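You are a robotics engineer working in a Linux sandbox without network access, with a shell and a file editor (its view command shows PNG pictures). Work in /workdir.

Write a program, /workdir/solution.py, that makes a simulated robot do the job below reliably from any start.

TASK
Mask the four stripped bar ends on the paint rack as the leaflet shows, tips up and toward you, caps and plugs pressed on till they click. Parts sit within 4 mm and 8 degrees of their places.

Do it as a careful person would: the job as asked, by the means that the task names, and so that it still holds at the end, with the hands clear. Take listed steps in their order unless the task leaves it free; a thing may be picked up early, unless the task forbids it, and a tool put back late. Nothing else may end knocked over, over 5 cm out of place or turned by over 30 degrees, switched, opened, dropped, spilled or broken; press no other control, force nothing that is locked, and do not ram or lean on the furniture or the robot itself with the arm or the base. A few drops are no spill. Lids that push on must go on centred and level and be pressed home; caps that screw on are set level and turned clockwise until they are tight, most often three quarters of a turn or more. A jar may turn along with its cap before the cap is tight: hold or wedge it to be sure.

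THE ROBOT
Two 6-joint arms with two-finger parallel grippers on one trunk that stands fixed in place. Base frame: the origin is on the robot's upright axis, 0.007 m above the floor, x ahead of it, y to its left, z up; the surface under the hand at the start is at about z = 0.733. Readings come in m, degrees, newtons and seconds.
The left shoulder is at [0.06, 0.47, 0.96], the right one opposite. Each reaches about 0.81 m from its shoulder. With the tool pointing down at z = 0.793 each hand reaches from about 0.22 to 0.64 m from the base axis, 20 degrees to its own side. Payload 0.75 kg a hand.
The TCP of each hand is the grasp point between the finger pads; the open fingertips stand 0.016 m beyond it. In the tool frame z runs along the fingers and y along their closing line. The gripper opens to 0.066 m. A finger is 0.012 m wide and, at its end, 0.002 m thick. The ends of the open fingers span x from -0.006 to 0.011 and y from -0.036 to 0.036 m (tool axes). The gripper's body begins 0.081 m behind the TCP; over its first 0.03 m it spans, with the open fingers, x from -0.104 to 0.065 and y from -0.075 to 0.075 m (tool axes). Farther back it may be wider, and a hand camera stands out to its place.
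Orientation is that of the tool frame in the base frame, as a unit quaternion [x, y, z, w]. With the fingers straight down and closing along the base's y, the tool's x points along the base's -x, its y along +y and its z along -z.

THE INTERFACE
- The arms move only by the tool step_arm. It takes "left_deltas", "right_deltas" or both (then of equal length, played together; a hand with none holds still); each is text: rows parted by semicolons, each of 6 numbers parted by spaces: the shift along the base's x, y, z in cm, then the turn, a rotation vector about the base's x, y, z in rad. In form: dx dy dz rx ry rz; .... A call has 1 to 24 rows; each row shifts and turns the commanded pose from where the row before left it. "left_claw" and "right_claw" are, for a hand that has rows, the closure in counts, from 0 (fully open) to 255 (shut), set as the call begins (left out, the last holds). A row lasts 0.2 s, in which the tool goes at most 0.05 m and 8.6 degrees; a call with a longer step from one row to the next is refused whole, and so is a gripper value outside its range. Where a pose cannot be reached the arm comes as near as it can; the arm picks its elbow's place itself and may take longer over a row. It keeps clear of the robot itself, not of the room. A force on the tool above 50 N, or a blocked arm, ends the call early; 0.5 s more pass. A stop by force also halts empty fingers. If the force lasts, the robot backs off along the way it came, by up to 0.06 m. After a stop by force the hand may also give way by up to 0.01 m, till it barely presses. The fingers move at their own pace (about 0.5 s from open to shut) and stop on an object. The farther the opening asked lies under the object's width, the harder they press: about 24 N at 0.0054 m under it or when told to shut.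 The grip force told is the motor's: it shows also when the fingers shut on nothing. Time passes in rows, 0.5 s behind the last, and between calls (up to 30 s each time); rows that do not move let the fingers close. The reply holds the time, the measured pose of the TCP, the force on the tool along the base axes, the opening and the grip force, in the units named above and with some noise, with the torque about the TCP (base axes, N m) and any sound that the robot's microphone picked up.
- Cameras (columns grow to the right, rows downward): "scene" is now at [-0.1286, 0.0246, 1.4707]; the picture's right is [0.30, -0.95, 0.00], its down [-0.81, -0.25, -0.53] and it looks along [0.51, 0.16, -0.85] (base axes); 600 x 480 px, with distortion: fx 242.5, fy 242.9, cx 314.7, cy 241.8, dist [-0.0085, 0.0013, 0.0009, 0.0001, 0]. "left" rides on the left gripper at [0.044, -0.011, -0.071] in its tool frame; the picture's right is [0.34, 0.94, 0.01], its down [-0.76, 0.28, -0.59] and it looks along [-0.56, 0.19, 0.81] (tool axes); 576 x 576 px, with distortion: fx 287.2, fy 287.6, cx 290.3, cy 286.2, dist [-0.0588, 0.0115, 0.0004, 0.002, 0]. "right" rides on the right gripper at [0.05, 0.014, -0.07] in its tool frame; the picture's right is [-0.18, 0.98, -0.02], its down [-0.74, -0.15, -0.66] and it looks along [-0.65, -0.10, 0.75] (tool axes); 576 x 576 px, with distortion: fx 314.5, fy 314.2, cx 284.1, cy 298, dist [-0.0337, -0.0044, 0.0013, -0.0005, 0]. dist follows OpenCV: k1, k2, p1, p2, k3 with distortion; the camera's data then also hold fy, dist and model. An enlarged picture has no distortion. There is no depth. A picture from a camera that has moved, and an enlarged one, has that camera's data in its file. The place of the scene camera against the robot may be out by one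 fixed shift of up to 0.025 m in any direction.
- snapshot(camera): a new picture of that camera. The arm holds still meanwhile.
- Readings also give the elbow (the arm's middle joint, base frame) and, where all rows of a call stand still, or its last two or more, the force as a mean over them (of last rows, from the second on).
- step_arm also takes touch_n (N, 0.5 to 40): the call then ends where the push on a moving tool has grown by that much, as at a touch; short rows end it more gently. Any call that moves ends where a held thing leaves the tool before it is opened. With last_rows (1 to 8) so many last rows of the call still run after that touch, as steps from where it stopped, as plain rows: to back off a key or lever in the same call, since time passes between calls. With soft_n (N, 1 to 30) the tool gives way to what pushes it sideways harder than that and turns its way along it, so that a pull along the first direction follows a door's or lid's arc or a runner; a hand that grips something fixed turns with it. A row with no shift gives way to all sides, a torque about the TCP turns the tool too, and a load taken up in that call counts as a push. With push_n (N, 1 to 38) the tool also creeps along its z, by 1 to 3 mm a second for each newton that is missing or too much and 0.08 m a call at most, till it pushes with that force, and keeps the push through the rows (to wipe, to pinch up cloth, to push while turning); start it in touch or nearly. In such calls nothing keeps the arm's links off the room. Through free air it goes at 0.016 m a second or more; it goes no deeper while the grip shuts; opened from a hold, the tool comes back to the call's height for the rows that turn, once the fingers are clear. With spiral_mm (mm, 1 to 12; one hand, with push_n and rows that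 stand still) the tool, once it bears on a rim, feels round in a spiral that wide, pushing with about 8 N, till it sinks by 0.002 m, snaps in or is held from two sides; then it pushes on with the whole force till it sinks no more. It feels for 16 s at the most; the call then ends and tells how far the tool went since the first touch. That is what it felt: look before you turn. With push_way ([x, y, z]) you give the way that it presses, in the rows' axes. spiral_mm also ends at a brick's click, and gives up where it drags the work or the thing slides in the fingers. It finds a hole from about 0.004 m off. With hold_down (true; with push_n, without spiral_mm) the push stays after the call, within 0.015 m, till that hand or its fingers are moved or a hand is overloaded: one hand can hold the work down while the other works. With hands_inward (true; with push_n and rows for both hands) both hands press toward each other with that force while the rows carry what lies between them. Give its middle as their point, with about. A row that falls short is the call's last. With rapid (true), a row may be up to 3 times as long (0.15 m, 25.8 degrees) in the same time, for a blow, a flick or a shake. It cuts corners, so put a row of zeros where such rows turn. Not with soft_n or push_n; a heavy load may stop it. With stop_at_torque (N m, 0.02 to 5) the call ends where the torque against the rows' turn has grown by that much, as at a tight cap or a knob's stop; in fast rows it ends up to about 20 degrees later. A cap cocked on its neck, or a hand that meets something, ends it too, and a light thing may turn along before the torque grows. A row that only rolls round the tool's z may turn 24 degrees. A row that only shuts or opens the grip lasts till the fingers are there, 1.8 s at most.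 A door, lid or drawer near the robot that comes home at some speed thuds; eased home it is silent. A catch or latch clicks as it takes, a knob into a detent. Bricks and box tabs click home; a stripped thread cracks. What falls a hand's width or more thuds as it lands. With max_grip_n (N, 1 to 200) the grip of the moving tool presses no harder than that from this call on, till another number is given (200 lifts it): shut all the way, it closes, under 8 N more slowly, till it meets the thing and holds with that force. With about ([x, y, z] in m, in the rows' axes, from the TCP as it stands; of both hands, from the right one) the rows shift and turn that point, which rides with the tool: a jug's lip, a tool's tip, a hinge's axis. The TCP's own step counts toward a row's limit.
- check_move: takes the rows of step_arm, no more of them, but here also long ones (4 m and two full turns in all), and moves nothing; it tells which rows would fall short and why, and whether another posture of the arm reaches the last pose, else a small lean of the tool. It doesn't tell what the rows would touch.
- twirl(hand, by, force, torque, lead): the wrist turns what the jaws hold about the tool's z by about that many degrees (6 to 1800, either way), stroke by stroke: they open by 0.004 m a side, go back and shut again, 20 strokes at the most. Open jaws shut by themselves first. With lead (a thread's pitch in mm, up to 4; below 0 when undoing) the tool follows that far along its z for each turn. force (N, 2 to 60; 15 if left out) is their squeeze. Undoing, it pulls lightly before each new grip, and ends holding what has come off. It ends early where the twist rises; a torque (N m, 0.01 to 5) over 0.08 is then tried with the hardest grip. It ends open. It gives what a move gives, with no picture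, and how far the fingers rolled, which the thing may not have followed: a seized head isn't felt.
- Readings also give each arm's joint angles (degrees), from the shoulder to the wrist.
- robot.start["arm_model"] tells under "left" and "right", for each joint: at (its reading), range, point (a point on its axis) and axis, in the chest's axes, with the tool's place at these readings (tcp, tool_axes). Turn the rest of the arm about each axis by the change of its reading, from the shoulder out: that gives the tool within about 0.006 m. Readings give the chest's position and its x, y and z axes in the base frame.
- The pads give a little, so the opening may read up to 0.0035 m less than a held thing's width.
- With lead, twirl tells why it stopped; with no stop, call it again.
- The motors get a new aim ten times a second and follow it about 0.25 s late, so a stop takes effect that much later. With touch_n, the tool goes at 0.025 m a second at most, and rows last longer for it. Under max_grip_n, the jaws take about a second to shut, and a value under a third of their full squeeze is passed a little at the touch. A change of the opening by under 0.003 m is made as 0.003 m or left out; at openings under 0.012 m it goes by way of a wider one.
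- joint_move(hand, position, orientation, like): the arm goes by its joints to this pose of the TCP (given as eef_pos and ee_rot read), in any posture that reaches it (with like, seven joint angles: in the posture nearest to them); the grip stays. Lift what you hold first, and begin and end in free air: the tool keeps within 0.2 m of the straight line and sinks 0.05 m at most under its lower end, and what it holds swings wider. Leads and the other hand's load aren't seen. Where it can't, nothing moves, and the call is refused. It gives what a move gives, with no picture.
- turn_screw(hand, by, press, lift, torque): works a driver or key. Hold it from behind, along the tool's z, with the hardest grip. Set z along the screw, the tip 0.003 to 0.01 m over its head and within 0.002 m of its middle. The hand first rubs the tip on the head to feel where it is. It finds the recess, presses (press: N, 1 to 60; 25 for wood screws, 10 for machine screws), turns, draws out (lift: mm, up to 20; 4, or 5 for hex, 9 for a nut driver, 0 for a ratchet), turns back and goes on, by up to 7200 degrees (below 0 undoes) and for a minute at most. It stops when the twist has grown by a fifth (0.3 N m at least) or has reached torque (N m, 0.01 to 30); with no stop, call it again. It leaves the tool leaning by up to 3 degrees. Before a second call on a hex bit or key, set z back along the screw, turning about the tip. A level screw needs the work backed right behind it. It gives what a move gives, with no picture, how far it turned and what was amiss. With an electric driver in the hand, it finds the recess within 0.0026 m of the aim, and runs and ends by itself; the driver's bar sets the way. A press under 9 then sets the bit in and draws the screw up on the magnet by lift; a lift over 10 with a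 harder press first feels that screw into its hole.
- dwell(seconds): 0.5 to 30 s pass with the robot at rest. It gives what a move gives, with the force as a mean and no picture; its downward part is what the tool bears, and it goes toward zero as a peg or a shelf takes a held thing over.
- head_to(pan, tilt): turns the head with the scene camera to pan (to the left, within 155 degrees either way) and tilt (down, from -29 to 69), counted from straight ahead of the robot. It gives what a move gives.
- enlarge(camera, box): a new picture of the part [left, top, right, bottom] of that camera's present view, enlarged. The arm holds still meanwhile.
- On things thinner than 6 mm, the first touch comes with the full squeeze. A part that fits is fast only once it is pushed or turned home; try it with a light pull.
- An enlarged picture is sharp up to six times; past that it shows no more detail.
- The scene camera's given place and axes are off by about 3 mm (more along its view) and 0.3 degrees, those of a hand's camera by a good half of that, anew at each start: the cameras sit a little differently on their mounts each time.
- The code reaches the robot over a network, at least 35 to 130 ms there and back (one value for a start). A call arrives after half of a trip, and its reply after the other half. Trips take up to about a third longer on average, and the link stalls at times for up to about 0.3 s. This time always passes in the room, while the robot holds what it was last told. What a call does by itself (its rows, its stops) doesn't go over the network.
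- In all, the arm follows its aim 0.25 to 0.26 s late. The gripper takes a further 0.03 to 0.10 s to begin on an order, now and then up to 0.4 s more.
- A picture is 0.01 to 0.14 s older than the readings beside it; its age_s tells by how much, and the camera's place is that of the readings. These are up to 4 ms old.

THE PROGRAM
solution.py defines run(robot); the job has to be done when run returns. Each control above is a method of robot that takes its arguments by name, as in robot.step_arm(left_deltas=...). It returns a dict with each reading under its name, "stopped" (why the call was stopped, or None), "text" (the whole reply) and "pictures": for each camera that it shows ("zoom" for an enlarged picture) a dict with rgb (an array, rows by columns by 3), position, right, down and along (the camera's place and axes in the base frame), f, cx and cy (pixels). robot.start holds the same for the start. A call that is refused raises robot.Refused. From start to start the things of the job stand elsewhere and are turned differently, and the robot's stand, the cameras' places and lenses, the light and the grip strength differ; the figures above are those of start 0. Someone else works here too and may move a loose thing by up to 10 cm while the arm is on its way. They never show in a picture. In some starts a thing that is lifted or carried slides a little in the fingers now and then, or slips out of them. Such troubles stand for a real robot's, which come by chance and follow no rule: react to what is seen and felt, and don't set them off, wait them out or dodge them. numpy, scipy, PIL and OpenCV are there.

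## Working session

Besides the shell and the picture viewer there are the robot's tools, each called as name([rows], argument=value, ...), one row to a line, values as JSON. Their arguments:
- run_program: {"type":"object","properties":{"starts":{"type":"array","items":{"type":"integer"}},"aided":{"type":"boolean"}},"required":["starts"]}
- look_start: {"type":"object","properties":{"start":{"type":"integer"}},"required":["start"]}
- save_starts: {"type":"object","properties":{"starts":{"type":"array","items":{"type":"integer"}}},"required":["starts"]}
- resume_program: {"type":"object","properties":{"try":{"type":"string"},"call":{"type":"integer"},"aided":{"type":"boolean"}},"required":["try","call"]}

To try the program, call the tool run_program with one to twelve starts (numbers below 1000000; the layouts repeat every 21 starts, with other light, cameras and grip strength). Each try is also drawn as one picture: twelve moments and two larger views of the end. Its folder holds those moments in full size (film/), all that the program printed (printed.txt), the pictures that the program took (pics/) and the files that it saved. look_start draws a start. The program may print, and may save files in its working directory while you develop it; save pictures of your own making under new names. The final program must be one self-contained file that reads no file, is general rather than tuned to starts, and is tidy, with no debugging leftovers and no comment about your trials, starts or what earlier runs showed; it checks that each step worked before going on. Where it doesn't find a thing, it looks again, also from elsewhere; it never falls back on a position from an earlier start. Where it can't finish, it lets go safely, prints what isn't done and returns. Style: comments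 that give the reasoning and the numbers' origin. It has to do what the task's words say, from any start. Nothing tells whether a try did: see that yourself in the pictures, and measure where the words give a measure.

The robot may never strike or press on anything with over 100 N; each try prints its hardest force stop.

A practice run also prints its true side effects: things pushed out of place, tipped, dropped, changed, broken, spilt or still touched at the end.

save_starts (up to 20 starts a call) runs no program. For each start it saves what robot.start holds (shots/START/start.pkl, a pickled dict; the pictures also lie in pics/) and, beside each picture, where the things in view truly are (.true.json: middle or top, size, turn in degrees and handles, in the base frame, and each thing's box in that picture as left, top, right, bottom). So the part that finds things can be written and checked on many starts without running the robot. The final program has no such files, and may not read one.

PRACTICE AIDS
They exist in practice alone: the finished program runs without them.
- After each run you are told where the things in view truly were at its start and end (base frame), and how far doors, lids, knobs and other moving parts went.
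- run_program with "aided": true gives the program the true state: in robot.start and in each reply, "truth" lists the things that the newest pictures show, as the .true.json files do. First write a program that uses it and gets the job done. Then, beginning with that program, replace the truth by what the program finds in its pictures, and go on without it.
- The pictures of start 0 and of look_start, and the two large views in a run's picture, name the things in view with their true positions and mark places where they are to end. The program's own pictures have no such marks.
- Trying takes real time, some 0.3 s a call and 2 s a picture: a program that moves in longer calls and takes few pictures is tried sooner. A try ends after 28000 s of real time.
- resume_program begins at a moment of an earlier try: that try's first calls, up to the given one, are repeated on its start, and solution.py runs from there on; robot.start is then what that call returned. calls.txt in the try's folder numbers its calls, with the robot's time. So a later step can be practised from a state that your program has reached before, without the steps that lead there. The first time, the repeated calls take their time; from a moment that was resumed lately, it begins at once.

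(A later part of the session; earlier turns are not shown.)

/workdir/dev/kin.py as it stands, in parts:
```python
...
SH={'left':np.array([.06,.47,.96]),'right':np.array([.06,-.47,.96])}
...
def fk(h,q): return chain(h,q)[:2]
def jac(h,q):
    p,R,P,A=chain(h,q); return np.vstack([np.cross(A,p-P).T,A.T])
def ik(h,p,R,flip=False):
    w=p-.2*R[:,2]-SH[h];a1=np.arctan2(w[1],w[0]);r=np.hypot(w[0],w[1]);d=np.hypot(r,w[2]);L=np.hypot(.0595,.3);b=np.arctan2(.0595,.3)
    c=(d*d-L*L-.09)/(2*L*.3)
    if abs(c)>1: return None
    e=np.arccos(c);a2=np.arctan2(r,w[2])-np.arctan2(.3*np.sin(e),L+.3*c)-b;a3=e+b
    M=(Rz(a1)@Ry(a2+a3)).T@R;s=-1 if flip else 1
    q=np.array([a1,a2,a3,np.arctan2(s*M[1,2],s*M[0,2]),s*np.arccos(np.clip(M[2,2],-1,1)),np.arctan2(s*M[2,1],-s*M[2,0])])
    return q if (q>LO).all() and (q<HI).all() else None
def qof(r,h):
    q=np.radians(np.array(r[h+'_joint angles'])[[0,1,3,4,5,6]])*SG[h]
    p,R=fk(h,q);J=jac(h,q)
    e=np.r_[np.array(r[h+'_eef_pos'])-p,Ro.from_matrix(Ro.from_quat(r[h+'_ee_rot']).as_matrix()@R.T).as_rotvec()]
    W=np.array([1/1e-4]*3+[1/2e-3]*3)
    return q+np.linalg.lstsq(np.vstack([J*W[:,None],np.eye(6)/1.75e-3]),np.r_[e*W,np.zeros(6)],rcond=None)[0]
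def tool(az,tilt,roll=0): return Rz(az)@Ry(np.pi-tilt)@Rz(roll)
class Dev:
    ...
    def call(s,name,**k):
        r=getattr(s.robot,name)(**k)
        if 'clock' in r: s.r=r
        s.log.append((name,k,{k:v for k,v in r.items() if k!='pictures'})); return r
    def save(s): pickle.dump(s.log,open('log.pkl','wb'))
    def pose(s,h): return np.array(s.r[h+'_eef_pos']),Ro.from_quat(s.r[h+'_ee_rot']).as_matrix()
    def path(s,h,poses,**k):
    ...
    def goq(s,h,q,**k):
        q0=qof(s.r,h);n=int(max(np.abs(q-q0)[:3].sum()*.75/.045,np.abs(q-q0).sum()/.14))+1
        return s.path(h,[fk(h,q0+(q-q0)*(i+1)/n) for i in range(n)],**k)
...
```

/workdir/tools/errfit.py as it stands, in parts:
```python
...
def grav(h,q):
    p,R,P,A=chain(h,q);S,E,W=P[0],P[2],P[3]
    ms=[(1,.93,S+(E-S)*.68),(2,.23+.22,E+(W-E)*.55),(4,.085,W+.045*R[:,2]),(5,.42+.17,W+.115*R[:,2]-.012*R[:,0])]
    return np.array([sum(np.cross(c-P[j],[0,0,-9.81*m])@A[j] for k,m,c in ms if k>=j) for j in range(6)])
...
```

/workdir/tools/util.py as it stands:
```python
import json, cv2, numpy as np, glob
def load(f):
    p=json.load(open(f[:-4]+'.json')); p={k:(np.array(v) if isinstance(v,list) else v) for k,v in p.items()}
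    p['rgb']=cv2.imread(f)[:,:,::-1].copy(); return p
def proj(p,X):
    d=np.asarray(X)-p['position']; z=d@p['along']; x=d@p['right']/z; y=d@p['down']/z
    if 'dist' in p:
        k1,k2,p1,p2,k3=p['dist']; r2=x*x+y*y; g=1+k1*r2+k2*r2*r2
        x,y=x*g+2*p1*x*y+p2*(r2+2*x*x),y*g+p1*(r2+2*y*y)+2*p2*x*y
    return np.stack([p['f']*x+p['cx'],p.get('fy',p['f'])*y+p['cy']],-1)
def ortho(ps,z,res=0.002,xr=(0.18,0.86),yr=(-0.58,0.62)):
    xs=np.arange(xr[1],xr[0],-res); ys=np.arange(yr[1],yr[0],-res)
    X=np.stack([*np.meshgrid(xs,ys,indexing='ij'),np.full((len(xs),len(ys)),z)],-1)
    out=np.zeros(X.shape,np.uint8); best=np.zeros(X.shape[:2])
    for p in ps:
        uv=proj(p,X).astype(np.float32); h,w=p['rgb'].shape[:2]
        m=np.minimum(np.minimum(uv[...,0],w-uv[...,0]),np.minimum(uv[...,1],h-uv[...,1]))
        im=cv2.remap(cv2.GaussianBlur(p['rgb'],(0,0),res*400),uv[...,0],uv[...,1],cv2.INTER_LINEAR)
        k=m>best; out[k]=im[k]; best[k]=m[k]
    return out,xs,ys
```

```bash
cd /workdir
cat dev/kin.py - > solution.py <<'EOF'
def run(robot):
    D=Dev(robot);rng=np.random.default_rng(1);out=[]
    for h,sy,X,t in(('left',1,[.58,.0,.90],.7),('right',-1,[.4,-.2,.88],.2)):
        X=np.array(X);q0=ik(h,X,tool(np.arctan2(*(X-SH[h])[[1,0]]),t))
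        cmd=list(D.pose(h));qc=qof(D.r,h)
        def go(q,tag,nz=1):
            nonlocal qc
            n=int(np.abs(q-qc).sum()/.06)+1;rows=[]
            for i in range(n):
                p,R=fk(h,qc+(q-qc)*(i+1)/n);rows.append(' '.join('%.6f'%v for v in np.r_[(p-cmd[0])*100,Ro.from_matrix(R@cmd[1].T).as_rotvec()]));cmd[:]=p,R
            rows+=['0 0 0 0 0 0']*nz
            for i in range(0,len(rows),24): r=D.call('step_arm',**{h+'_deltas':';'.join(rows[i:i+24])})
            qc=q.copy();out.append((h,tag,qc,qof(r,h),r[h+'_ft_force']+r[h+'_ft_torque']))
        go(q0,'first')
        for i in range(16):
            go(q0+rng.normal(0,.04,6),'big');go(qc,'wait');go(qc,'wait',6)
        go(q0,'first')
        for i in range(50): go(qc+rng.normal(0,.006,6)+.1*(q0-qc),'small')
        go(ik(h,np.array([.3,sy*.45,1.05]),tool(0,0)),'park')
    pickle.dump(out,open('fric.pkl','wb'));D.save()
EOF
```

```text
(no output)
```

run_program(starts=[4])

```text
start 4: the program ran to its end; ended at 291 s after 207 calls; force stops 0; side effects: none; picture: runs/007_start4/film.png
truly, at the start (base frame, m): wooden spindle middle [0.466, 0.162, 0.776], turned -73.0 degrees; masking collar middle [0.412, -0.039, 0.746], turned -91.0 degrees; stripped bar end middle [0.576, 0.122, 0.762], turned 152.0 degrees; wooden spindle middle [0.402, 0.171, 0.776], turned 76.0 degrees; masking collar middle [0.48, -0.042, 0.746], turned -133.0 degrees; stripped bar end middle [0.563, 0.028, 0.762], turned 155.0 degrees; wooden spindle middle [0.427, -0.416, 0.776], turned -24.0 degrees; masking collar middle [0.438, -0.229, 0.746], turned 1.0 degrees; stripped bar end middle [0.492, -0.294, 0.762], turned 180.0 degrees; wooden spindle middle [0.426, -0.184, 0.776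], turned 21.0 degrees; masking collar middle [0.407, -0.143, 0.746], turned -55.0 degrees; stripped bar end middle [0.472, -0.375, 0.762], turned 166.0 degrees; masking cap middle [0.472, -0.118, 0.749], turned 96.0 degrees; masking plug middle [0.354, 0.044, 0.759], turned 128.0 degrees; masking cap middle [0.314, -0.299, 0.749], turned 33.0 degrees; masking plug middle [0.338, 0.002, 0.759], turned -89.0 degrees
truly, at the end (base frame, m): wooden spindle middle [0.466, 0.162, 0.776], turned -73.0 degrees; masking collar middle [0.412, -0.039, 0.746], turned -91.0 degrees; stripped bar end middle [0.576, 0.122, 0.762], turned 152.0 degrees; wooden spindle middle [0.402, 0.171, 0.776], turned 76.0 degrees; masking collar middle [0.48, -0.042, 0.746], turned -133.0 degrees; stripped bar end middle [0.563, 0.028, 0.762], turned 155.0 degrees; wooden spindle middle [0.427, -0.416, 0.776], turned -24.0 degrees; masking collar middle [0.438, -0.229, 0.746], turned 1.0 degrees; stripped bar end middle [0.492, -0.294, 0.762], turned 180.0 degrees; wooden spindle middle [0.426, -0.184, 0.776], turned 21.0 degrees; masking collar middle [0.407, -0.143, 0.746], turned -55.0 degrees; stripped bar end middle [0.472, -0.375, 0.762], turned 166.0 degrees; masking cap middle [0.472, -0.118, 0.749], turned 96.0 degrees; masking plug middle [0.354, 0.044, 0.759], turned 128.0 degrees; masking cap middle [0.314, -0.299, 0.749], turned 33.0 degrees; masking plug middle [0.338, 0.002, 0.759], turned -89.0 degrees
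```

```bash
cd /workdir; export OMP_NUM_THREADS=1; cat > /tmp/e.py <<'EOF'
import sys,glob; sys.path.insert(0,'tools')
from errfit import *
out=pickle.load(open(sorted(glob.glob('runs/*/fric.pkl'))[-1],'rb'))
for i in list(range(1,19))+list(range(52,66)):
    h,tag,qc,q,w=out[i]; print(tag[:3],np.degrees(qc-out[i-1][2]).round(1),np.degrees(q-out[i-1][3]),np.degrees(qc-q))
EOF
python3 /tmp/e.py
```

```text
big [ 0.8  1.9  0.8 -3.   2.1  1. ] [ 0.96  1.37  0.99 -2.89  1.19  1.01] [-0.35  0.87 -0.3   1.82 -0.13 -1.55]
wai [0. 0. 0. 0. 0. 0.] [-0.03  0.01  0.28  0.   -0.02 -0.02] [-0.32  0.86 -0.58  1.82 -0.11 -1.53]
wai [0. 0. 0. 0. 0. 0.] [0. 0. 0. 0. 0. 0.] [-0.32  0.86 -0.58  1.82 -0.11 -1.53]
big [-2.  -0.6  0.1  3.7 -2.   0.2] [-1.69 -0.03  0.11  2.83 -1.21  0.86] [-0.65  0.34 -0.61  2.65 -0.91 -2.17]
wai [0. 0. 0. 0. 0. 0.] [0. 0. 0. 0. 0. 0.] [-0.65  0.34 -0.61  2.65 -0.91 -2.17]
wai [0. 0. 0. 0. 0. 0.] [0. 0. 0. 0. 0. 0.] [-0.65  0.34 -0.61  2.65 -0.91 -2.17]
big [-0.5 -1.7 -1.9  0.7  0.  -1.9] [-0.43 -0.06 -1.98  0.85 -0.26 -1.56] [-0.68 -1.31 -0.57  2.5  -0.62 -2.54]
wai [0. 0. 0. 0. 0. 0.] [0. 0. 0. 0. 0. 0.] [-0.68 -1.31 -0.57  2.5  -0.62 -2.54]
wai [0. 0. 0. 0. 0. 0.] [0. 0. 0. 0. 0. 0.] [-0.68 -1.31 -0.57  2.5  -0.62 -2.54]
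big [-0.1 -0.2  1.1 -2.   2.9  3. ] [-0.23  0.03  0.39 -1.48  2.69  2.29] [-0.55 -1.56  0.17  1.97 -0.43 -1.84]
wai [0. 0. 0. 0. 0. 0.] [ 0.02 -0.    0.19 -0.12 -0.01  0.02] [-0.57 -1.56 -0.02  2.1  -0.42 -1.87]
wai [0. 0. 0. 0. 0. 0.] [0. 0. 0. 0. 0. 0.] [-0.57 -1.56 -0.02  2.1  -0.42 -1.87]
big [-4.4 -3.7 -0.4 -0.3 -2.5 -1.8] [-4.46 -2.95 -0.9  -0.37 -2.03 -1.58] [-0.54 -2.35  0.46  2.13 -0.87 -2.09]
wai [0. 0. 0. 0. 0. 0.] [0. 0. 0. 0. 0. 0.] [-0.54 -2.35  0.46  2.13 -0.87 -2.09]
wai [0. 0. 0. 0. 0. 0.] [0. 0. 0. 0. 0. 0.] [-0.54 -2.35  0.46  2.13 -0.87 -2.09]
big [11.1  1.8 -0.5  5.6  1.   1. ] [10.75 -0.03 -0.49  5.36  1.25  0.79] [-0.22 -0.53  0.48  2.41 -1.13 -1.86]
wai [0. 0. 0. 0. 0. 0.] [0. 0. 0. 0. 0. 0.] [-0.22 -0.53  0.48  2.41 -1.13 -1.86]
wai [0. 0. 0. 0. 0. 0.] [0. 0. 0. 0. 0. 0.] [-0.22 -0.53  0.48  2.41 -1.13 -1.86]
sma [ 0.6 -0.1 -0.2  0.  -0.   0.3] [ 0.24  0.03 -0.01  0.15 -0.08 -0.11] [-0.17 -0.85 -0.1   2.1  -0.81 -1.9 ]
sma [-0.  -0.  -0.2  0.1 -0.3  0.2] [ 0.03 -0.03  0.11 -0.08 -0.58  0.2 ] [-0.24 -0.83 -0.43  2.32 -0.53 -1.87]
sma [ 0.5 -0.5 -0.8  0.2  1.  -0.4] [ 0.34  0.01 -1.32  0.31  1.36  0.01] [-0.1  -1.38  0.09  2.18 -0.93 -2.25]
sma [-0.5  0.2 -0.2 -0.2 -0.1  0.2] [-0.17 -0.05 -0.74 -0.    0.2  -0.28] [-0.46 -1.09  0.66  1.95 -1.26 -1.78]
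sma [-0.2  0.1  0.1 -0.3 -0.1 -0.3] [-0.16  0.03  0.94 -0.31 -0.9  -0.12] [-0.48 -1.01 -0.2   1.93 -0.47 -2.  ]
sma [-0.  -0.4 -0.2  0.5 -0.   0. ] [-0.   -0.01  0.04  0.   -0.05  0.  ] [-0.51 -1.38 -0.48  2.43 -0.43 -2.  ]
sma [ 0.2 -0.1  0.1  0.1  0.1 -0.4] [ 0.01  0.01 -0.01  0.   -0.01  0.  ] [-0.36 -1.49 -0.38  2.53 -0.31 -2.37]
sma [ 0.2 -0.2 -0.2 -0.4 -0.1  0.6] [ 0.11 -0.03 -0.54 -0.15  0.57  0.25] [-0.22 -1.62 -0.05  2.31 -1.01 -2.01]
sma [-0.5  0.1 -0.6 -0.   0.3 -0.1] [-0.26 -0.02 -1.09  0.38  0.62 -0.51] [-0.43 -1.47  0.48  1.91 -1.31 -1.58]
sma [-0.2  0.1  0.5  0.2  0.7  0.1] [-0.11  0.01  0.58 -0.02  0.1   0.2 ] [-0.56 -1.35  0.37  2.14 -0.74 -1.7 ]
sma [-0.2 -0.   0.2 -0.  -0.1  0.1] [-0.12  0.01 -0.    0.    0.    0.1 ] [-0.64 -1.37  0.53  2.13 -0.84 -1.74]
sma [-0.5  0.3 -0.  -0.4  0.1  0.4] [-0.64  0.03  0.12 -0.3  -0.08  0.29] [-0.54 -1.07  0.38  1.99 -0.61 -1.58]
sma [ 0.3  0.1 -0.2  1.   0.2 -0.4] [ 0.06 -0.04  0.05  0.21  0.03  0.11] [-0.36 -0.96  0.18  2.77 -0.43 -2.14]
sma [-0.2  0.  -0.4 -0.  -0.3  0.4] [-0.01 -0.01 -0.73  0.69  0.55  0.16] [-0.56 -0.92  0.57  2.05 -1.25 -1.88]
```

```bash
cd /workdir; export OMP_NUM_THREADS=1; cat > /tmp/e.py <<'EOF'
import sys,glob; sys.path.insert(0,'tools')
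from errfit import *
OFF={('4','left'):[-0.67,0.03,-0.24,2.5,0.54,-1.78],('4','right'):[0.5,-0.12,-0.12,-0.91,-0.4,-0.78],('7','left'):[0.68,0.15,0.19,-2.22,-1.27,1.09],('7','right'):[0.43,0.37,-0.25,-1.4,-0.4,-1.47]}
for d in('data/cal4','data/cal7','runs/007_start4'):
  log=pickle.load(open(d+'/log.pkl','rb'))
  for h in('left','right'):
    off=np.radians(OFF[d[-1],h])
    r=log[0][2];q0=qof(r,h)+off;p,R=fk(h,q0);EE=[];SS=[];G=[];Q=[];QC=[]
    print(p,Ro.from_matrix(R).as_quat())
    for n,a,r in log[1:]:
        if h+'_deltas' not in a: continue
        for row in a[h+'_deltas'].split(';'):
            v=np.array(row.split(),float);p=p+v[:3]/100;R=Ro.from_rotvec(v[3:]).as_matrix()@R
        q=qof(r,h)+off;qc=ik(h,p,R,q[4]<0)
        if qc is None: continue
        EE.append(np.degrees(qc-q));SS.append(np.sign(q-q0));G.append(grav(h,q));q0=q;Q.append(np.degrees(q));QC.append(np.degrees(qc))
    if 'runs' in d:
        print(np.percentile(EE,[0,10,90,100],axis=0))
        if h=='right':
            for i in range(52,66): print((QC[i]-QC[i-1]).round(1),Q[i]-Q[i-1],EE[i])
        continue
    EE=np.array(EE)[:42];SS=np.array(SS)[:42];G=np.array(G)[:42];Q=np.array(Q)[:42]
    o=''
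    for j in range(6):
        A=np.c_[SS[:,j],np.ones(len(G))];c=np.linalg.lstsq(A,EE[:,j],rcond=1e-6)[0];o+=f"{c} {(A@c-EE[:,j]).std():.2f} | "
    print(o)
EOF
python3 /tmp/e.py
```

```text
[0.35 0.03 0.97] [-0.01  1.    0.02  0.01]
[0.07 0.23] 0.94 | [ 0.44 -1.71] 1.33 | [-0.46  3.25] 2.34 | [ 0.92 -0.05] 2.56 | [-0.22 -4.57] 2.44 | [ 1.74 -1.34] 2.28 | 
[ 0.36 -0.26  1.01] [-0.01  1.   -0.01  0.  ]
[-0.   -0.45] 0.32 | [ 0.94 -1.17] 0.78 | [0.63 0.62] 0.77 | [0.31 0.69] 1.28 | [ 0.44 -0.91] 0.86 | [ 0.2 -0.5] 1.28 | 
[0.32 0.15 1.07] [ 0.01  1.   -0.01 -0.01]
[ 0.14 -0.83] 0.73 | [1.19 1.16] 0.94 | [ 1.5  -2.72] 2.16 | [-0.11  1.81] 3.04 | [0.77 2.36] 1.77 | [-1.01 -0.71] 2.99 | 
[ 0.33 -0.14  1.05] [-0.02  1.   -0.01  0.01]
[-0.1  -0.15] 0.53 | [ 1.25 -0.66] 0.67 | [0.95 0.4 ] 1.09 | [0.36 0.84] 2.10 | [ 0.56 -1.56] 1.45 | [ 0.35 -0.05] 2.08 | 
[0.35 0.03 0.97] [-0.01  1.    0.02  0.01]
[[-0.93 -4.02  2.03  0.41 -6.25 -4.65]
 [-0.26 -3.56  3.02  2.32 -5.7  -4.4 ]
 [ 0.18 -0.81  4.5   3.12 -4.49 -3.33]
 [ 0.3  -0.52  5.28  3.35 -3.33 -1.42]]
[ 0.36 -0.26  1.01] [-0.01  1.   -0.01  0.  ]
[[-0.36 -1.9  -0.77 -0.99 -1.62 -0.05]
 [-0.27 -1.46 -0.5  -0.77 -1.2   0.47]
 [ 0.19  0.51  0.6  -0.23 -0.4   0.98]
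 [ 0.41  1.06  1.21 -0.11 -0.22  1.21]]
[ 0.   0.  -0.5  0.8 -0.5 -0.3] [-0.01 -0.01 -0.01  0.69 -0.25 -0.21] [ 0.1  -1.34 -0.4  -0.3  -0.83  0.52]
[-0.5  0.4 -0.3  0.2  0.2  0.2] [-0.24 -0.   -0.13  0.58 -0.01 -0.11] [-0.11 -0.97 -0.54 -0.72 -0.58  0.83]
[-0.4 -0.3  0.6 -0.5 -0.3  0. ] [-0.32  0.01 -0.01 -0.57 -0.03 -0.09] [-0.24 -1.23  0.12 -0.67 -0.83  0.95]
[ 0.3  0.1  0.3 -0.4  0.4  0.3] [ 0.   -0.01  0.01 -0.18  0.02  0.11] [ 0.08 -1.17  0.37 -0.89 -0.48  1.12]
[-0.5  0.5  0.8 -0.3  0.   0.5] [-0.2  -0.02  0.46 -0.61  0.3   0.92] [-0.25 -0.65  0.68 -0.54 -0.74  0.75]
[-0.4 -0.8 -0.5 -0.2 -0.2  0.2] [-0.4   0.    0.03 -0.01 -0.1  -0.01] [-0.28 -1.4   0.11 -0.7  -0.85  0.99]
[ 0.2 -0.4  0.1  0.7  0.4  0.3] [-0.01 -0.48 -0.04  0.47  0.09  0.29] [-0.05 -1.36  0.29 -0.47 -0.51  1.02]
[ 0.1  0.4 -0.4  0.2 -0.1  0.3] [ 0.12 -0.02  0.02  0.02 -0.    0.49] [-0.08 -0.96 -0.13 -0.26 -0.56  0.88]
[ 0.2 -0.4  0.   0.4 -0.4 -0.3] [ 0.19 -0.01 -0.    0.52 -0.01  0.01] [-0.02 -1.32 -0.1  -0.41 -0.97  0.6 ]
[-0.2 -0.5  0.3  0.4  0.3  0. ] [ 0.   -0.47 -0.03  0.26  0.01 -0.09] [-0.23 -1.32  0.24 -0.29 -0.68  0.71]
[ 0.1  0.2 -0.3  0.2  0.4  0.3] [-0.   -0.    0.01  0.01 -0.01  0.06] [-0.16 -1.15 -0.08 -0.11 -0.32  0.92]
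[-0.1  0.1 -0.1  0.5  0.  -0.8] [-0.19 -0.01  0.02  0.62  0.5  -0.57] [-0.09 -1.05 -0.18 -0.23 -0.81  0.74]
[ 0.2  0.7  0.2  0.1 -0.  -0.7] [ 0.02 -0.    0.01  0.09  0.   -0.29] [ 0.1  -0.34  0.04 -0.18 -0.85  0.32]
[-0.6 -0.4 -0.1 -0.1  0.2 -0.1] [-0.38  0.06 -0.02  0.29 -0.05 -0.63] [-0.08 -0.84 -0.02 -0.55 -0.6   0.88]
```

```bash
cd /workdir; export OMP_NUM_THREADS=1; cat > /tmp/e.py <<'EOF'
import sys,glob; sys.path.insert(0,'tools')
from errfit import *
for d in('data/cal4','runs/007_start4'):
  log=pickle.load(open(d+'/log.pkl','rb'))
  for h in('left','right'):
   for a1,a2 in((9,9),(1,9),(2,9),(9,2),(9,3),(2,3)):
    r=log[0][2];q0=qof(r,h);p,R=fk(h,q0);EE=[];DP=[];F=[]
    for n,a,r in log[1:]:
        if h+'_deltas' not in a: continue
        for row in a[h+'_deltas'].split(';'):
            v=np.array(row.split(),float);p=p+v[:3].round(a1)/100;R=Ro.from_rotvec(v[3:].round(a2)).as_matrix()@R
        q=qof(r,h);qc=ik(h,p,R,q[4]<0)
        if qc is None: continue
        EE.append(np.degrees(qc-q));F.append(jac(h,q).T@np.r_[r[h+'_ft_force'],r[h+'_ft_torque']])
        DP.append(np.r_[(p-r[h+'_eef_pos'])*1e3,np.degrees((Ro.from_matrix(R)*Ro.from_quat(r[h+'_ee_rot']).inv()).as_rotvec()),len(a[h+'_deltas'].split(';')),r['clock']])
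    print(d,h,a1,a2,np.std(EE[:60],0),np.mean(EE[:60],0))
    if a1==9 and a2==9 and 'runs' in d:
        print(np.array(DP)[:4]); EE=np.array(EE)[5:-4];F=np.array(F)[5:-4]
        A=np.c_[EE,np.ones(len(EE))];c=np.linalg.lstsq(A,F,rcond=None)[0];print(c.T,(A@c-F).std(0))
print(log[1][2]['text'][-600:]); print(set(k for n,a,r in log for k in r)-set(log[0][2]))
EOF
python3 /tmp/e.py
```

```text
data/cal4 left 9 9 [0.42 1.05 1.35 2.03 1.6  2.17] [-0.17 -0.75  1.47  1.57 -2.43 -1.47]
data/cal4 left 1 9 [0.63 1.64 1.65 2.63 2.03 3.07] [-0.44 -1.38  2.42  2.06 -2.62 -2.17]
data/cal4 left 2 9 [0.4  1.07 1.37 2.06 1.61 2.22] [-0.22 -0.73  1.49  1.63 -2.47 -1.58]
data/cal4 left 9 2 [ 3.53  5.22 12.01 18.   16.3  18.09] [ 1.05 -1.06  1.7  -4.66 -2.91  8.04]
data/cal4 left 9 3 [0.43 1.15 1.68 2.4  2.05 2.59] [-0.39 -0.62  1.29  2.5  -2.12 -2.02]
data/cal4 left 2 3 [0.41 1.17 1.71 2.45 2.05 2.66] [-0.45 -0.6   1.31  2.56 -2.15 -2.12]
data/cal4 right 9 9 [0.25 1.24 1.42 1.59 1.61 1.55] [ 0.03 -1.29  0.96 -0.58 -1.45  0.61]
data/cal4 right 1 9 [ 0.88  1.46  2.04  3.12  2.47 43.86] [-0.32 -1.19  2.   -0.12 -2.6   5.93]
data/cal4 right 2 9 [0.23 1.18 1.24 1.6  1.51 1.55] [ 0.12 -0.99  0.49 -0.62 -1.31  0.71]
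data/cal4 right 9 2 [ 5.54  5.33  8.9  23.87 12.65 77.98] [ 0.5  -0.49  0.63  2.89 -0.42 14.42]
data/cal4 right 9 3 [ 0.37  1.28  1.54  2.3   1.83 44.27] [-0.05 -1.32  0.99  0.07 -1.54  6.13]
data/cal4 right 2 3 [ 0.35  1.21  1.36  2.21  1.74 44.38] [ 0.04 -1.01  0.52  0.   -1.39  6.26]
runs/007_start4 left 9 9 [0.18 1.1  0.51 0.3  0.38 0.34] [-0.36 -0.51 -0.32  2.17 -0.53 -1.84]
[[ 3.99 -1.2  -3.45  0.24 -0.93  0.34 24.    5.4 ]
 [ 3.39  0.01 -1.7   0.23 -1.15  0.7  18.    9.6 ]
 [ 0.15  0.11 -8.34  1.04 -0.22  0.53  4.   10.9 ]
 [ 1.15 -0.29 -6.24  0.85 -0.42  0.49  2.   11.9 ]]
[[-1.65 -0.05  0.17 -0.4   0.33 -0.21  0.04]
 [-0.81 -0.47 -4.04 -0.55 -5.02  0.81 -0.91]
 [-1.07  2.06 -5.45 -1.07 -8.65  0.82 -0.9 ]
 [-0.34 -0.03 -0.03 -0.2   0.01 -0.08  0.14]
 [-0.57  1.95 -3.61 -0.67 -6.14  0.5  -0.76]
 [-0.   -0.03 -0.01 -0.12  0.02 -0.07  0.11]] [0.39 1.49 2.43 0.09 1.59 0.05]
runs/007_start4 left 1 9 [0.28 1.36 1.39 0.33 0.82 0.4 ] [ 0.28  0.96 -2.81  1.56  0.49 -0.9 ]
runs/007_start4 left 2 9 [0.18 1.09 0.5  0.3  0.38 0.34] [-0.4  -0.6  -0.25  2.21 -0.51 -1.89]
runs/007_start4 left 9 2 [0.32 1.24 1.27 1.75 1.24 1.7 ] [-1.39  0.97 -3.77  7.22  3.17 -2.56]
runs/007_start4 left 9 3 [0.18 1.12 0.57 0.3  0.43 0.36] [-0.39 -0.56 -0.19  2.34 -0.68 -1.77]
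runs/007_start4 left 2 3 [0.17 1.11 0.56 0.3  0.42 0.37] [-0.43 -0.65 -0.11  2.37 -0.66 -1.83]
runs/007_start4 right 9 9 [0.19 0.91 0.47 0.23 0.35 0.23] [ 0.29 -0.31 -0.44 -0.86 -0.14  0.83]
[[  0.02   0.07  -5.93  -0.63   0.13   0.52  24.   154.9 ]
 [  0.2    0.9   -3.7   -0.45  -0.14  -0.05   6.   156.8 ]
 [  3.51   4.49  -0.64   0.13  -0.7    0.06   4.   158.2 ]
 [  3.51   4.39  -0.74   0.13  -0.7    0.06   2.   159.1 ]]
[[-1.09  0.    0.04 -0.22  0.08  0.07  0.05]
 [-0.04 -1.32 -3.12  1.03 -1.75  0.41 -0.78]
 [ 0.55  0.48 -6.33  1.97 -4.31  0.11 -1.71]
 [-0.37  0.02  0.07 -0.38  0.07 -0.13 -0.08]
 [ 0.44  0.76 -3.02  0.74 -2.69 -0.07 -1.07]
 [-0.03 -0.    0.   -0.22  0.01 -0.14 -0.07]] [0.23 0.53 1.37 0.09 0.7  0.05]
runs/007_start4 right 1 9 [0.34 0.97 0.6  0.28 0.49 0.38] [ 0.22  0.07  0.99 -0.84 -1.94  0.75]
runs/007_start4 right 2 9 [0.2  0.91 0.47 0.23 0.34 0.23] [ 0.3  -0.35 -0.39 -0.86 -0.14  0.84]
runs/007_start4 right 9 2 [0.81 1.1  1.3  2.83 1.87 2.41] [  5.48  -1.02   1.87 -16.89  -2.62  18.94]
runs/007_start4 right 9 3 [0.19 0.91 0.47 0.22 0.37 0.27] [ 0.23 -0.36 -0.34 -0.7  -0.28  0.47]
runs/007_start4 right 2 3 [0.19 0.92 0.47 0.22 0.37 0.26] [ 0.24 -0.4  -0.3  -0.71 -0.28  0.48]
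1
left_joint angles: [48.0, 46.2, 0.0, 47.7, 1.0, 63.5, 22.8]
left_elbow: [0.2321, 0.2792, 1.1251]
right_eef_pos: [0.3596, -0.2615, 1.0134]
right_ee_rot: [0.0, 1.0, -0.004, -0.005]
right_ft_force: [-0.3, -1.6, -0.3]
right_ft_torque: [0.01, 0.14, -0.01]
right_grip_width: 0.0661
right_gripper_force: 0.0
right_joint angles: [34.9, 2.2, 0.0, 96.3, -0.1, 82.3, 34.8]
right_elbow: [0.1181, -0.4289, 1.2571]
left joints allow a turn about the tool's z of: [190.0, -150.0]
chest position: [-0.0001, -0.0002, 0.96]
chest axes: [[1.0, 0.0, 0.0], [0.0, 1.0, 0.0], [0.0, 0.0, 1.0]]
head pan, tilt: [-2.3, 52.1]
{"left joints allow a turn about the tool's z of", 'right_mean force', "right joints allow a turn about the tool's z of", 'left_mean force'}
```

```bash
cd /workdir; export OMP_NUM_THREADS=1; cat > /tmp/e.py <<'EOF'
import sys,glob; sys.path.insert(0,'tools')
from errfit import *
out=pickle.load(open('runs/007_start4/fric.pkl','rb'))
for h in('left','right'):
    O=[o for o in out if o[0]==h][:-1];QC=np.degrees([o[2] for o in O]);Q=np.degrees([o[3] for o in O]);W=np.array([o[4] for o in O]);E=QC-Q;dq=np.diff(Q,axis=0)
    tag=np.array([o[1] for o in O])
    q=np.radians(Q.mean(0));print(Q.mean(0),grav(h,q))
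    for j in range(6):
        o=''
        for t in('big','small'):
            k=np.where(tag[1:]==t)[0];d=dq[k,j];e=E[k+1+(t=='big'),j];a=e[d>.08];b=e[d<-.08]
            o+=f' {t} +{a.mean():.2f}({a.std():.2f},{len(a)}) -{b.mean():.2f}({b.std():.2f},{len(b)}) b={(a.mean()-b.mean())/2:.2f}'
        print(j,o)
    A=np.c_[E,np.ones(len(E))];c=np.linalg.lstsq(A,W,rcond=None)[0];print(np.c_[c.T,(A@c-W).std(0),-np.linalg.inv(jac(h,q).T)])
EOF
python3 /tmp/e.py 2>/dev/null
```

```text
[-41.89  53.31  44.3   -1.86  42.87   1.45] [ 0.    7.95  3.19  0.02  0.5  -0.  ]
0  big +-0.22(0.08,9) --0.54(0.10,7) b=0.16 small +-0.22(0.06,10) --0.54(0.07,15) b=0.16
1  big +0.83(0.06,5) --2.11(0.24,2) b=1.47 small +nan(nan,0) -nan(nan,0) b=nan
2  big +-0.41(0.26,8) --0.44(0.66,7) b=0.01 small +0.11(0.43,13) -0.33(0.47,15) b=-0.11
3  big +2.38(0.24,6) -2.03(0.19,10) b=0.18 small +2.20(0.23,18) -2.17(0.21,17) b=0.01
4  big +-0.38(0.35,9) --0.64(0.38,7) b=0.13 small +-0.88(0.44,17) --0.78(0.30,17) b=-0.05
5  big +-1.83(0.26,9) --1.93(0.35,6) b=0.05 small +-1.88(0.17,19) --1.91(0.19,20) b=0.01
[[  0.84 -10.91  14.57   2.86  27.03  -0.63   5.17   7.98  -1.16  -4.42   8.53   0.94  -4.14  -1.5 ]
 [ -2.93  10.06 -13.1   -2.57 -24.48  -0.27  -7.14   7.04  -1.3    3.96  -7.65   1.34   3.64  -2.07]
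 [  0.52   1.85   3.97   0.19   3.84  -1.12   0.99   1.69   0.     0.79   1.83  -0.09  -2.62   0.13]
 [ -0.02  -0.1   -0.04   0.01  -0.09  -0.04  -0.24   0.17   0.2   -0.54   1.34  -1.08  -1.46   0.51]
 [  0.03  -0.07  -0.01   0.2   -0.14   0.03  -0.52   0.19  -0.18  -0.61   1.48   0.87  -1.63  -0.31]
 [ -0.01   0.01  -0.     0.06  -0.01   0.06  -0.03   0.03   0.22   0.03  -0.05  -1.14   0.06   1.78]]
[ 38.04  16.36 105.76   1.48  47.63  -1.4 ] [ 0.    4.93  2.49 -0.01  0.19  0.  ]
0  big +0.40(0.15,9) -0.08(0.11,6) b=0.16 small +0.39(0.11,11) -0.14(0.13,13) b=0.13
1  big +0.76(0.26,6) --1.25(0.26,5) b=1.00 small +nan(nan,0) --1.08(0.23,4) b=nan
2  big +0.02(0.22,5) --0.78(0.34,8) b=0.40 small +-0.01(0.22,5) --0.88(0.14,6) b=0.43
3  big +-0.76(0.20,6) --0.97(0.21,10) b=0.11 small +-0.85(0.17,15) --1.01(0.15,16) b=0.08
4  big +0.14(0.16,7) --0.48(0.24,9) b=0.31 small +-0.03(0.13,13) --0.23(0.13,14) b=0.10
5  big +0.88(0.20,9) -0.88(0.18,7) b=-0.00 small +0.98(0.19,14) -0.82(0.20,27) b=0.08
[[-0.02 -3.58 10.97 -3.11  7.34  0.62  2.81  2.92  1.56 -2.19  3.41 -0.35 -1.25  1.74]
 [-3.18 -2.88  8.99 -3.61  6.26  0.39  2.22  2.13 -1.99 -1.71  2.67  0.5  -0.91 -2.31]
 [ 1.    4.02  4.18 -1.76 -0.02 -0.89  0.27  1.21  0.    1.74  1.22  0.07 -2.96 -0.1 ]
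 [-0.15  0.01  0.08 -0.06  0.49 -0.11  0.19  0.15  0.39  0.29 -0.56 -1.16  0.86  1.05]
 [ 0.14  0.01 -0.08 -0.28 -0.59 -0.02 -0.38  0.19  0.31 -0.39  0.7  -0.87 -1.12  0.76]
 [ 0.02  0.   -0.01  0.18 -0.02  0.13  0.04  0.04  0.09 -0.01  0.02 -0.26 -0.03  1.25]]
```

```bash
cd /workdir; cat dev/kin.py - > solution.py <<'EOF'
def run(robot):
    D=Dev(robot);out=[]
    D.goq('right',ik('right',np.array([.3,-.45,1.05]),tool(0,0)))
    h='left';X=np.array([.58,.0,.90]);q0=ik(h,X,tool(np.arctan2(*(X-SH[h])[[1,0]]),.7))
    D.goq(h,q0);qc=qof(D.r,h)
    def go(steps,tag,**k):
        nonlocal qc
        rows=[]
        for s in steps:
            p0,R0=fk(h,qc);qc=qc+[s/700,0,0,0,0,0];p,R=fk(h,qc);rows.append(' '.join('%.6f'%v for v in np.r_[(p-p0)*100,Ro.from_matrix(R@R0.T).as_rotvec()]))
        r=D.call('step_arm',**{h+'_deltas':';'.join(rows)},**k)
        out.append((h,tag,qc,qof(r,h),r[h+'_ft_force']+r[h+'_ft_torque'],r['clock'],r['stopped']))
    for tag,steps,k in(('.01',[.01,0],{}),('.2',[.2,0],{}),('.5',[.5,0],{}),('1',[1,0],{}),('2',[2,0],{}),('5',[5,0],{}),('10x.5',[.5]*10+[0],{}),('10x.2',[.2]*10+[0],{}),('taper',[3,1.5,.5,.2,.05,0],{}),('5touch',[5,0],dict(touch_n=40)),('5soft',[5,0],dict(soft_n=30))):
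        go([8,0],'pre')
        for i in range(14): go(steps,tag,**k)
        b=(q0[0]-qc[0])*700;go([b/4]*4,'back')
    pickle.dump(out,open('fric.pkl','wb'));D.save()
EOF
cat > /tmp/e.py <<'EOF'
import sys,glob; sys.path.insert(0,'tools')
from errfit import *
np.set_printoptions(precision=1)
out=pickle.load(open(sorted(glob.glob('runs/*/fric.pkl'))[-1],'rb'))
for tag in dict.fromkeys(o[1] for o in out):
    if tag in('pre','back'): continue
    O=[o for o in out if o[1]==tag];E=np.array([o[2]-o[3] for o in O]);P=np.array([fk('left',o[3])[0]-SH['left'] for o in O])*1e3;r=np.hypot(P[:,0],P[:,1])
    print(tag,'dt %.1f'%np.diff([o[5] for o in O]).mean(),set(o[6] for o in O),'\n  t',E[:,0]*700,'\n  r',r-r[0],'\n  z',P[:,2]-P[0,2])
EOF
```

```text
(no output)
```

run_program(starts=[4])

```text
start 4: the program ran to its end; ended at 249 s after 178 calls; force stops 0; side effects: none; picture: runs/008_start4/film.png
truly, at the start (base frame, m): wooden spindle middle [0.466, 0.162, 0.776], turned -73.0 degrees; masking collar middle [0.412, -0.039, 0.746], turned -91.0 degrees; stripped bar end middle [0.576, 0.122, 0.762], turned 152.0 degrees; wooden spindle middle [0.402, 0.171, 0.776], turned 76.0 degrees; masking collar middle [0.48, -0.042, 0.746], turned -133.0 degrees; stripped bar end middle [0.563, 0.028, 0.762], turned 155.0 degrees; wooden spindle middle [0.427, -0.416, 0.776], turned -24.0 degrees; masking collar middle [0.438, -0.229, 0.746], turned 1.0 degrees; stripped bar end middle [0.492, -0.294, 0.762], turned 180.0 degrees; wooden spindle middle [0.426, -0.184, 0.776], turned 21.0 degrees; masking collar middle [0.407, -0.143, 0.746], turned -55.0 degrees; stripped bar end middle [0.472, -0.375, 0.762], turned 166.0 degrees; masking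 cap middle [0.472, -0.118, 0.749], turned 96.0 degrees; masking plug middle [0.354, 0.044, 0.759], turned 128.0 degrees; masking cap middle [0.314, -0.299, 0.749], turned 33.0 degrees; masking plug middle [0.338, 0.002, 0.759], turned -89.0 degrees
truly, at the end (base frame, m): wooden spindle middle [0.466, 0.162, 0.776], turned -73.0 degrees; masking collar middle [0.412, -0.039, 0.746], turned -91.0 degrees; stripped bar end middle [0.576, 0.122, 0.762], turned 152.0 degrees; wooden spindle middle [0.402, 0.171, 0.776], turned 76.0 degrees; masking collar middle [0.48, -0.042, 0.746], turned -133.0 degrees; stripped bar end middle [0.563, 0.028, 0.762], turned 155.0 degrees; wooden spindle middle [0.427, -0.416, 0.776], turned -24.0 degrees; masking collar middle [0.438, -0.229, 0.746], turned 1.0 degrees; stripped bar end middle [0.492, -0.294, 0.762], turned 180.0 degrees; wooden spindle middle [0.426, -0.184, 0.776], turned 21.0 degrees; masking collar middle [0.407, -0.143, 0.746], turned -55.0 degrees; stripped bar end middle [0.472, -0.375, 0.762], turned 166.0 degrees; masking cap middle [0.472, -0.118, 0.749], turned 96.0 degrees; masking plug middle [0.354, 0.044, 0.759], turned 128.0 degrees; masking cap middle [0.314, -0.299, 0.749], turned 33.0 degrees; masking plug middle [0.338, 0.002, 0.759], turned -89.0 degrees
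```

```bash
cd /workdir; python3 /tmp/e.py
```

```text
.01 dt 1.0 {None} 
  t [-0.1 -0.1 -0.  -0.  -0.  -0.  -0.   0.   0.   0.   0.   0.   0.1  0.1] 
  r [0. 0. 0. 0. 0. 0. 0. 0. 0. 0. 0. 0. 0. 0.] 
  z [0. 0. 0. 0. 0. 0. 0. 0. 0. 0. 0. 0. 0. 0.]
.2 dt 1.0 {None} 
  t [-0.3 -0.7 -0.4 -1.9 -1.7 -1.5 -1.3 -1.1 -0.9 -0.9 -0.7 -0.5 -0.9 -0.7] 
  r [ 0.  -0.1 -0.1 -0.9 -0.9 -0.9 -0.9 -0.9 -0.9 -0.1 -0.1 -0.1 -0.  -0. ] 
  z [ 0.   0.3  0.3 -2.  -2.  -2.  -2.  -2.  -2.   0.9  0.9  0.9  0.9  0.9]
.5 dt 1.0 {None} 
  t [ 0.2 -0.6 -0.5 -0.2  0.3  0.3 -0.7 -0.6 -0.1 -1.3 -0.7 -0.2 -0.6 -0.1] 
  r [ 0.  -0.2 -0.2 -0.2 -0.2 -0.3 -0.1 -0.1 -0.1 -0.2 -0.2 -0.2 -0.2 -0.2] 
  z [ 0.  -0.3 -0.3 -0.2 -0.2 -0.2  0.1  0.1  0.1  0.1 -0.6 -0.6 -0.6 -0.6]
1 dt 1.0 {None} 
  t [ 0.7  0.   0.1  0.5  0.6  1.6  1.2  0.8  0.7  0.1  0.5 -0.5 -1.1 -0.1] 
  r [ 0.   0.1 -0.4 -0.8 -0.5 -0.4 -0.4 -0.3 -1.1 -1.  -1.  -1.3 -1.  -1.5] 
  z [ 0.   0.1 -1.7 -2.8 -3.2 -3.1 -3.1 -3.1 -5.1 -5.2 -5.2 -5.3 -5.1 -5.4]
2 dt 1.0 {None} 
  t [-0.3  1.   1.1  0.3  0.  -0.6 -0.1 -0.2 -0.5  0.5 -0.4 -0.6 -0.2 -0.9] 
  r [ 0.  -0.5 -0.4 -1.9 -1.9 -1.9 -2.4 -1.5 -1.4 -0.7 -0.9 -0.8 -0.9 -1.1] 
  z [ 0.  -0.2 -0.5 -4.4 -4.8 -4.8 -5.7 -3.2 -3.3  0.  -0.2 -0.   0.  -0.6]
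5 dt 1.0 {None} 
  t [-0.6 -0.2 -0.8 -0.9  0.6  1.7 -0.  -0.   0.6  1.1  2.1  2.9  0.9  0.6] 
  r [0.  0.8 1.7 1.7 1.6 2.  1.9 1.5 1.6 1.4 0.8 0.9 0.9 1.5] 
  z [0.  2.7 2.5 5.  5.  6.8 4.7 4.2 2.6 1.7 0.6 0.5 1.1 2.7]
10x.5 dt 2.8 {None} 
  t [ 0.4  0.5  1.3 -0.4  1.1 -0.8 -0.2  1.2  0.  -1.  -1.6  0.3 -0.9 -1.5] 
  r [ 0.   0.4 -0.2 -0.8 -1.1 -2.  -2.9 -2.  -2.9 -2.1 -2.9 -3.7 -3.2 -3.5] 
  z [  0.    1.1  -0.1  -3.1  -4.4  -7.4  -8.5  -6.2  -9.4  -7.8 -10.6 -10.9  -9.8 -10. ]
10x.2 dt 2.8 {None} 
  t [-0.3  1.7  2.2  2.4  2.6  3.6  1.7  0.8 -0.1  0.6  2.2  1.4  1.5  1.3] 
  r [ 0.   1.4  0.8  0.8  0.  -0.6 -0.8 -1.9 -2.6 -3.5 -4.6 -5.6 -6.6 -6.7] 
  z [  0.    3.4   1.3   1.7  -1.4  -4.   -4.   -6.9  -9.1 -11.6 -13.  -13.8 -14.1 -14. ]
taper dt 1.8 {None} 
  t [ 0.5  1.1 -0.6  0.9  0.1  1.6  1.7  1.4  1.8  1.5  1.7  1.3 -0.3 -0.4] 
  r [ 0.   0.4 -0.4 -0.3 -0.1 -0.5 -1.2 -1.2 -1.1 -0.4 -0.3 -0.3 -0.3 -0.3] 
  z [ 0.   2.  -0.6 -0.7 -0.1 -0.2 -0.6 -0.7  0.1  2.8  1.7  1.5  1.6  1.4]
5touch dt 1.0 {None} 
  t [ 3.7  4.   1.3  0.1  0.9  1.6  1.2 -1.9  0.6  1.2  2.8  1.   0.8  0.3] 
  r [ 0.  -0.2 -0.5 -0.3 -0.3  0.4 -0.3  0.   0.2 -0.1 -0.4 -0.2  0.1 -0.3] 
  z [ 0.  -0.4 -1.   0.1  0.   0.3  0.   0.3  0.4 -0.7 -0.9 -0.9 -0.6  0.3]
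5soft dt 1.0 {None} 
  t [ 1.4 -1.4  0.4  1.4  0.3 -0.2 -1.  -0.8  0.7 -0.3  0.3  0.2  0.2  0.5] 
  r [ 0.   0.2  0.3 -0.  -0.7  0.5 -0.5 -0.5 -0.5 -0.6 -0.6 -0.4 -0.3 -0.6] 
  z [0.  0.3 0.1 0.2 0.1 0.9 0.3 0.2 0.4 0.4 0.2 0.2 0.  0.2]
```

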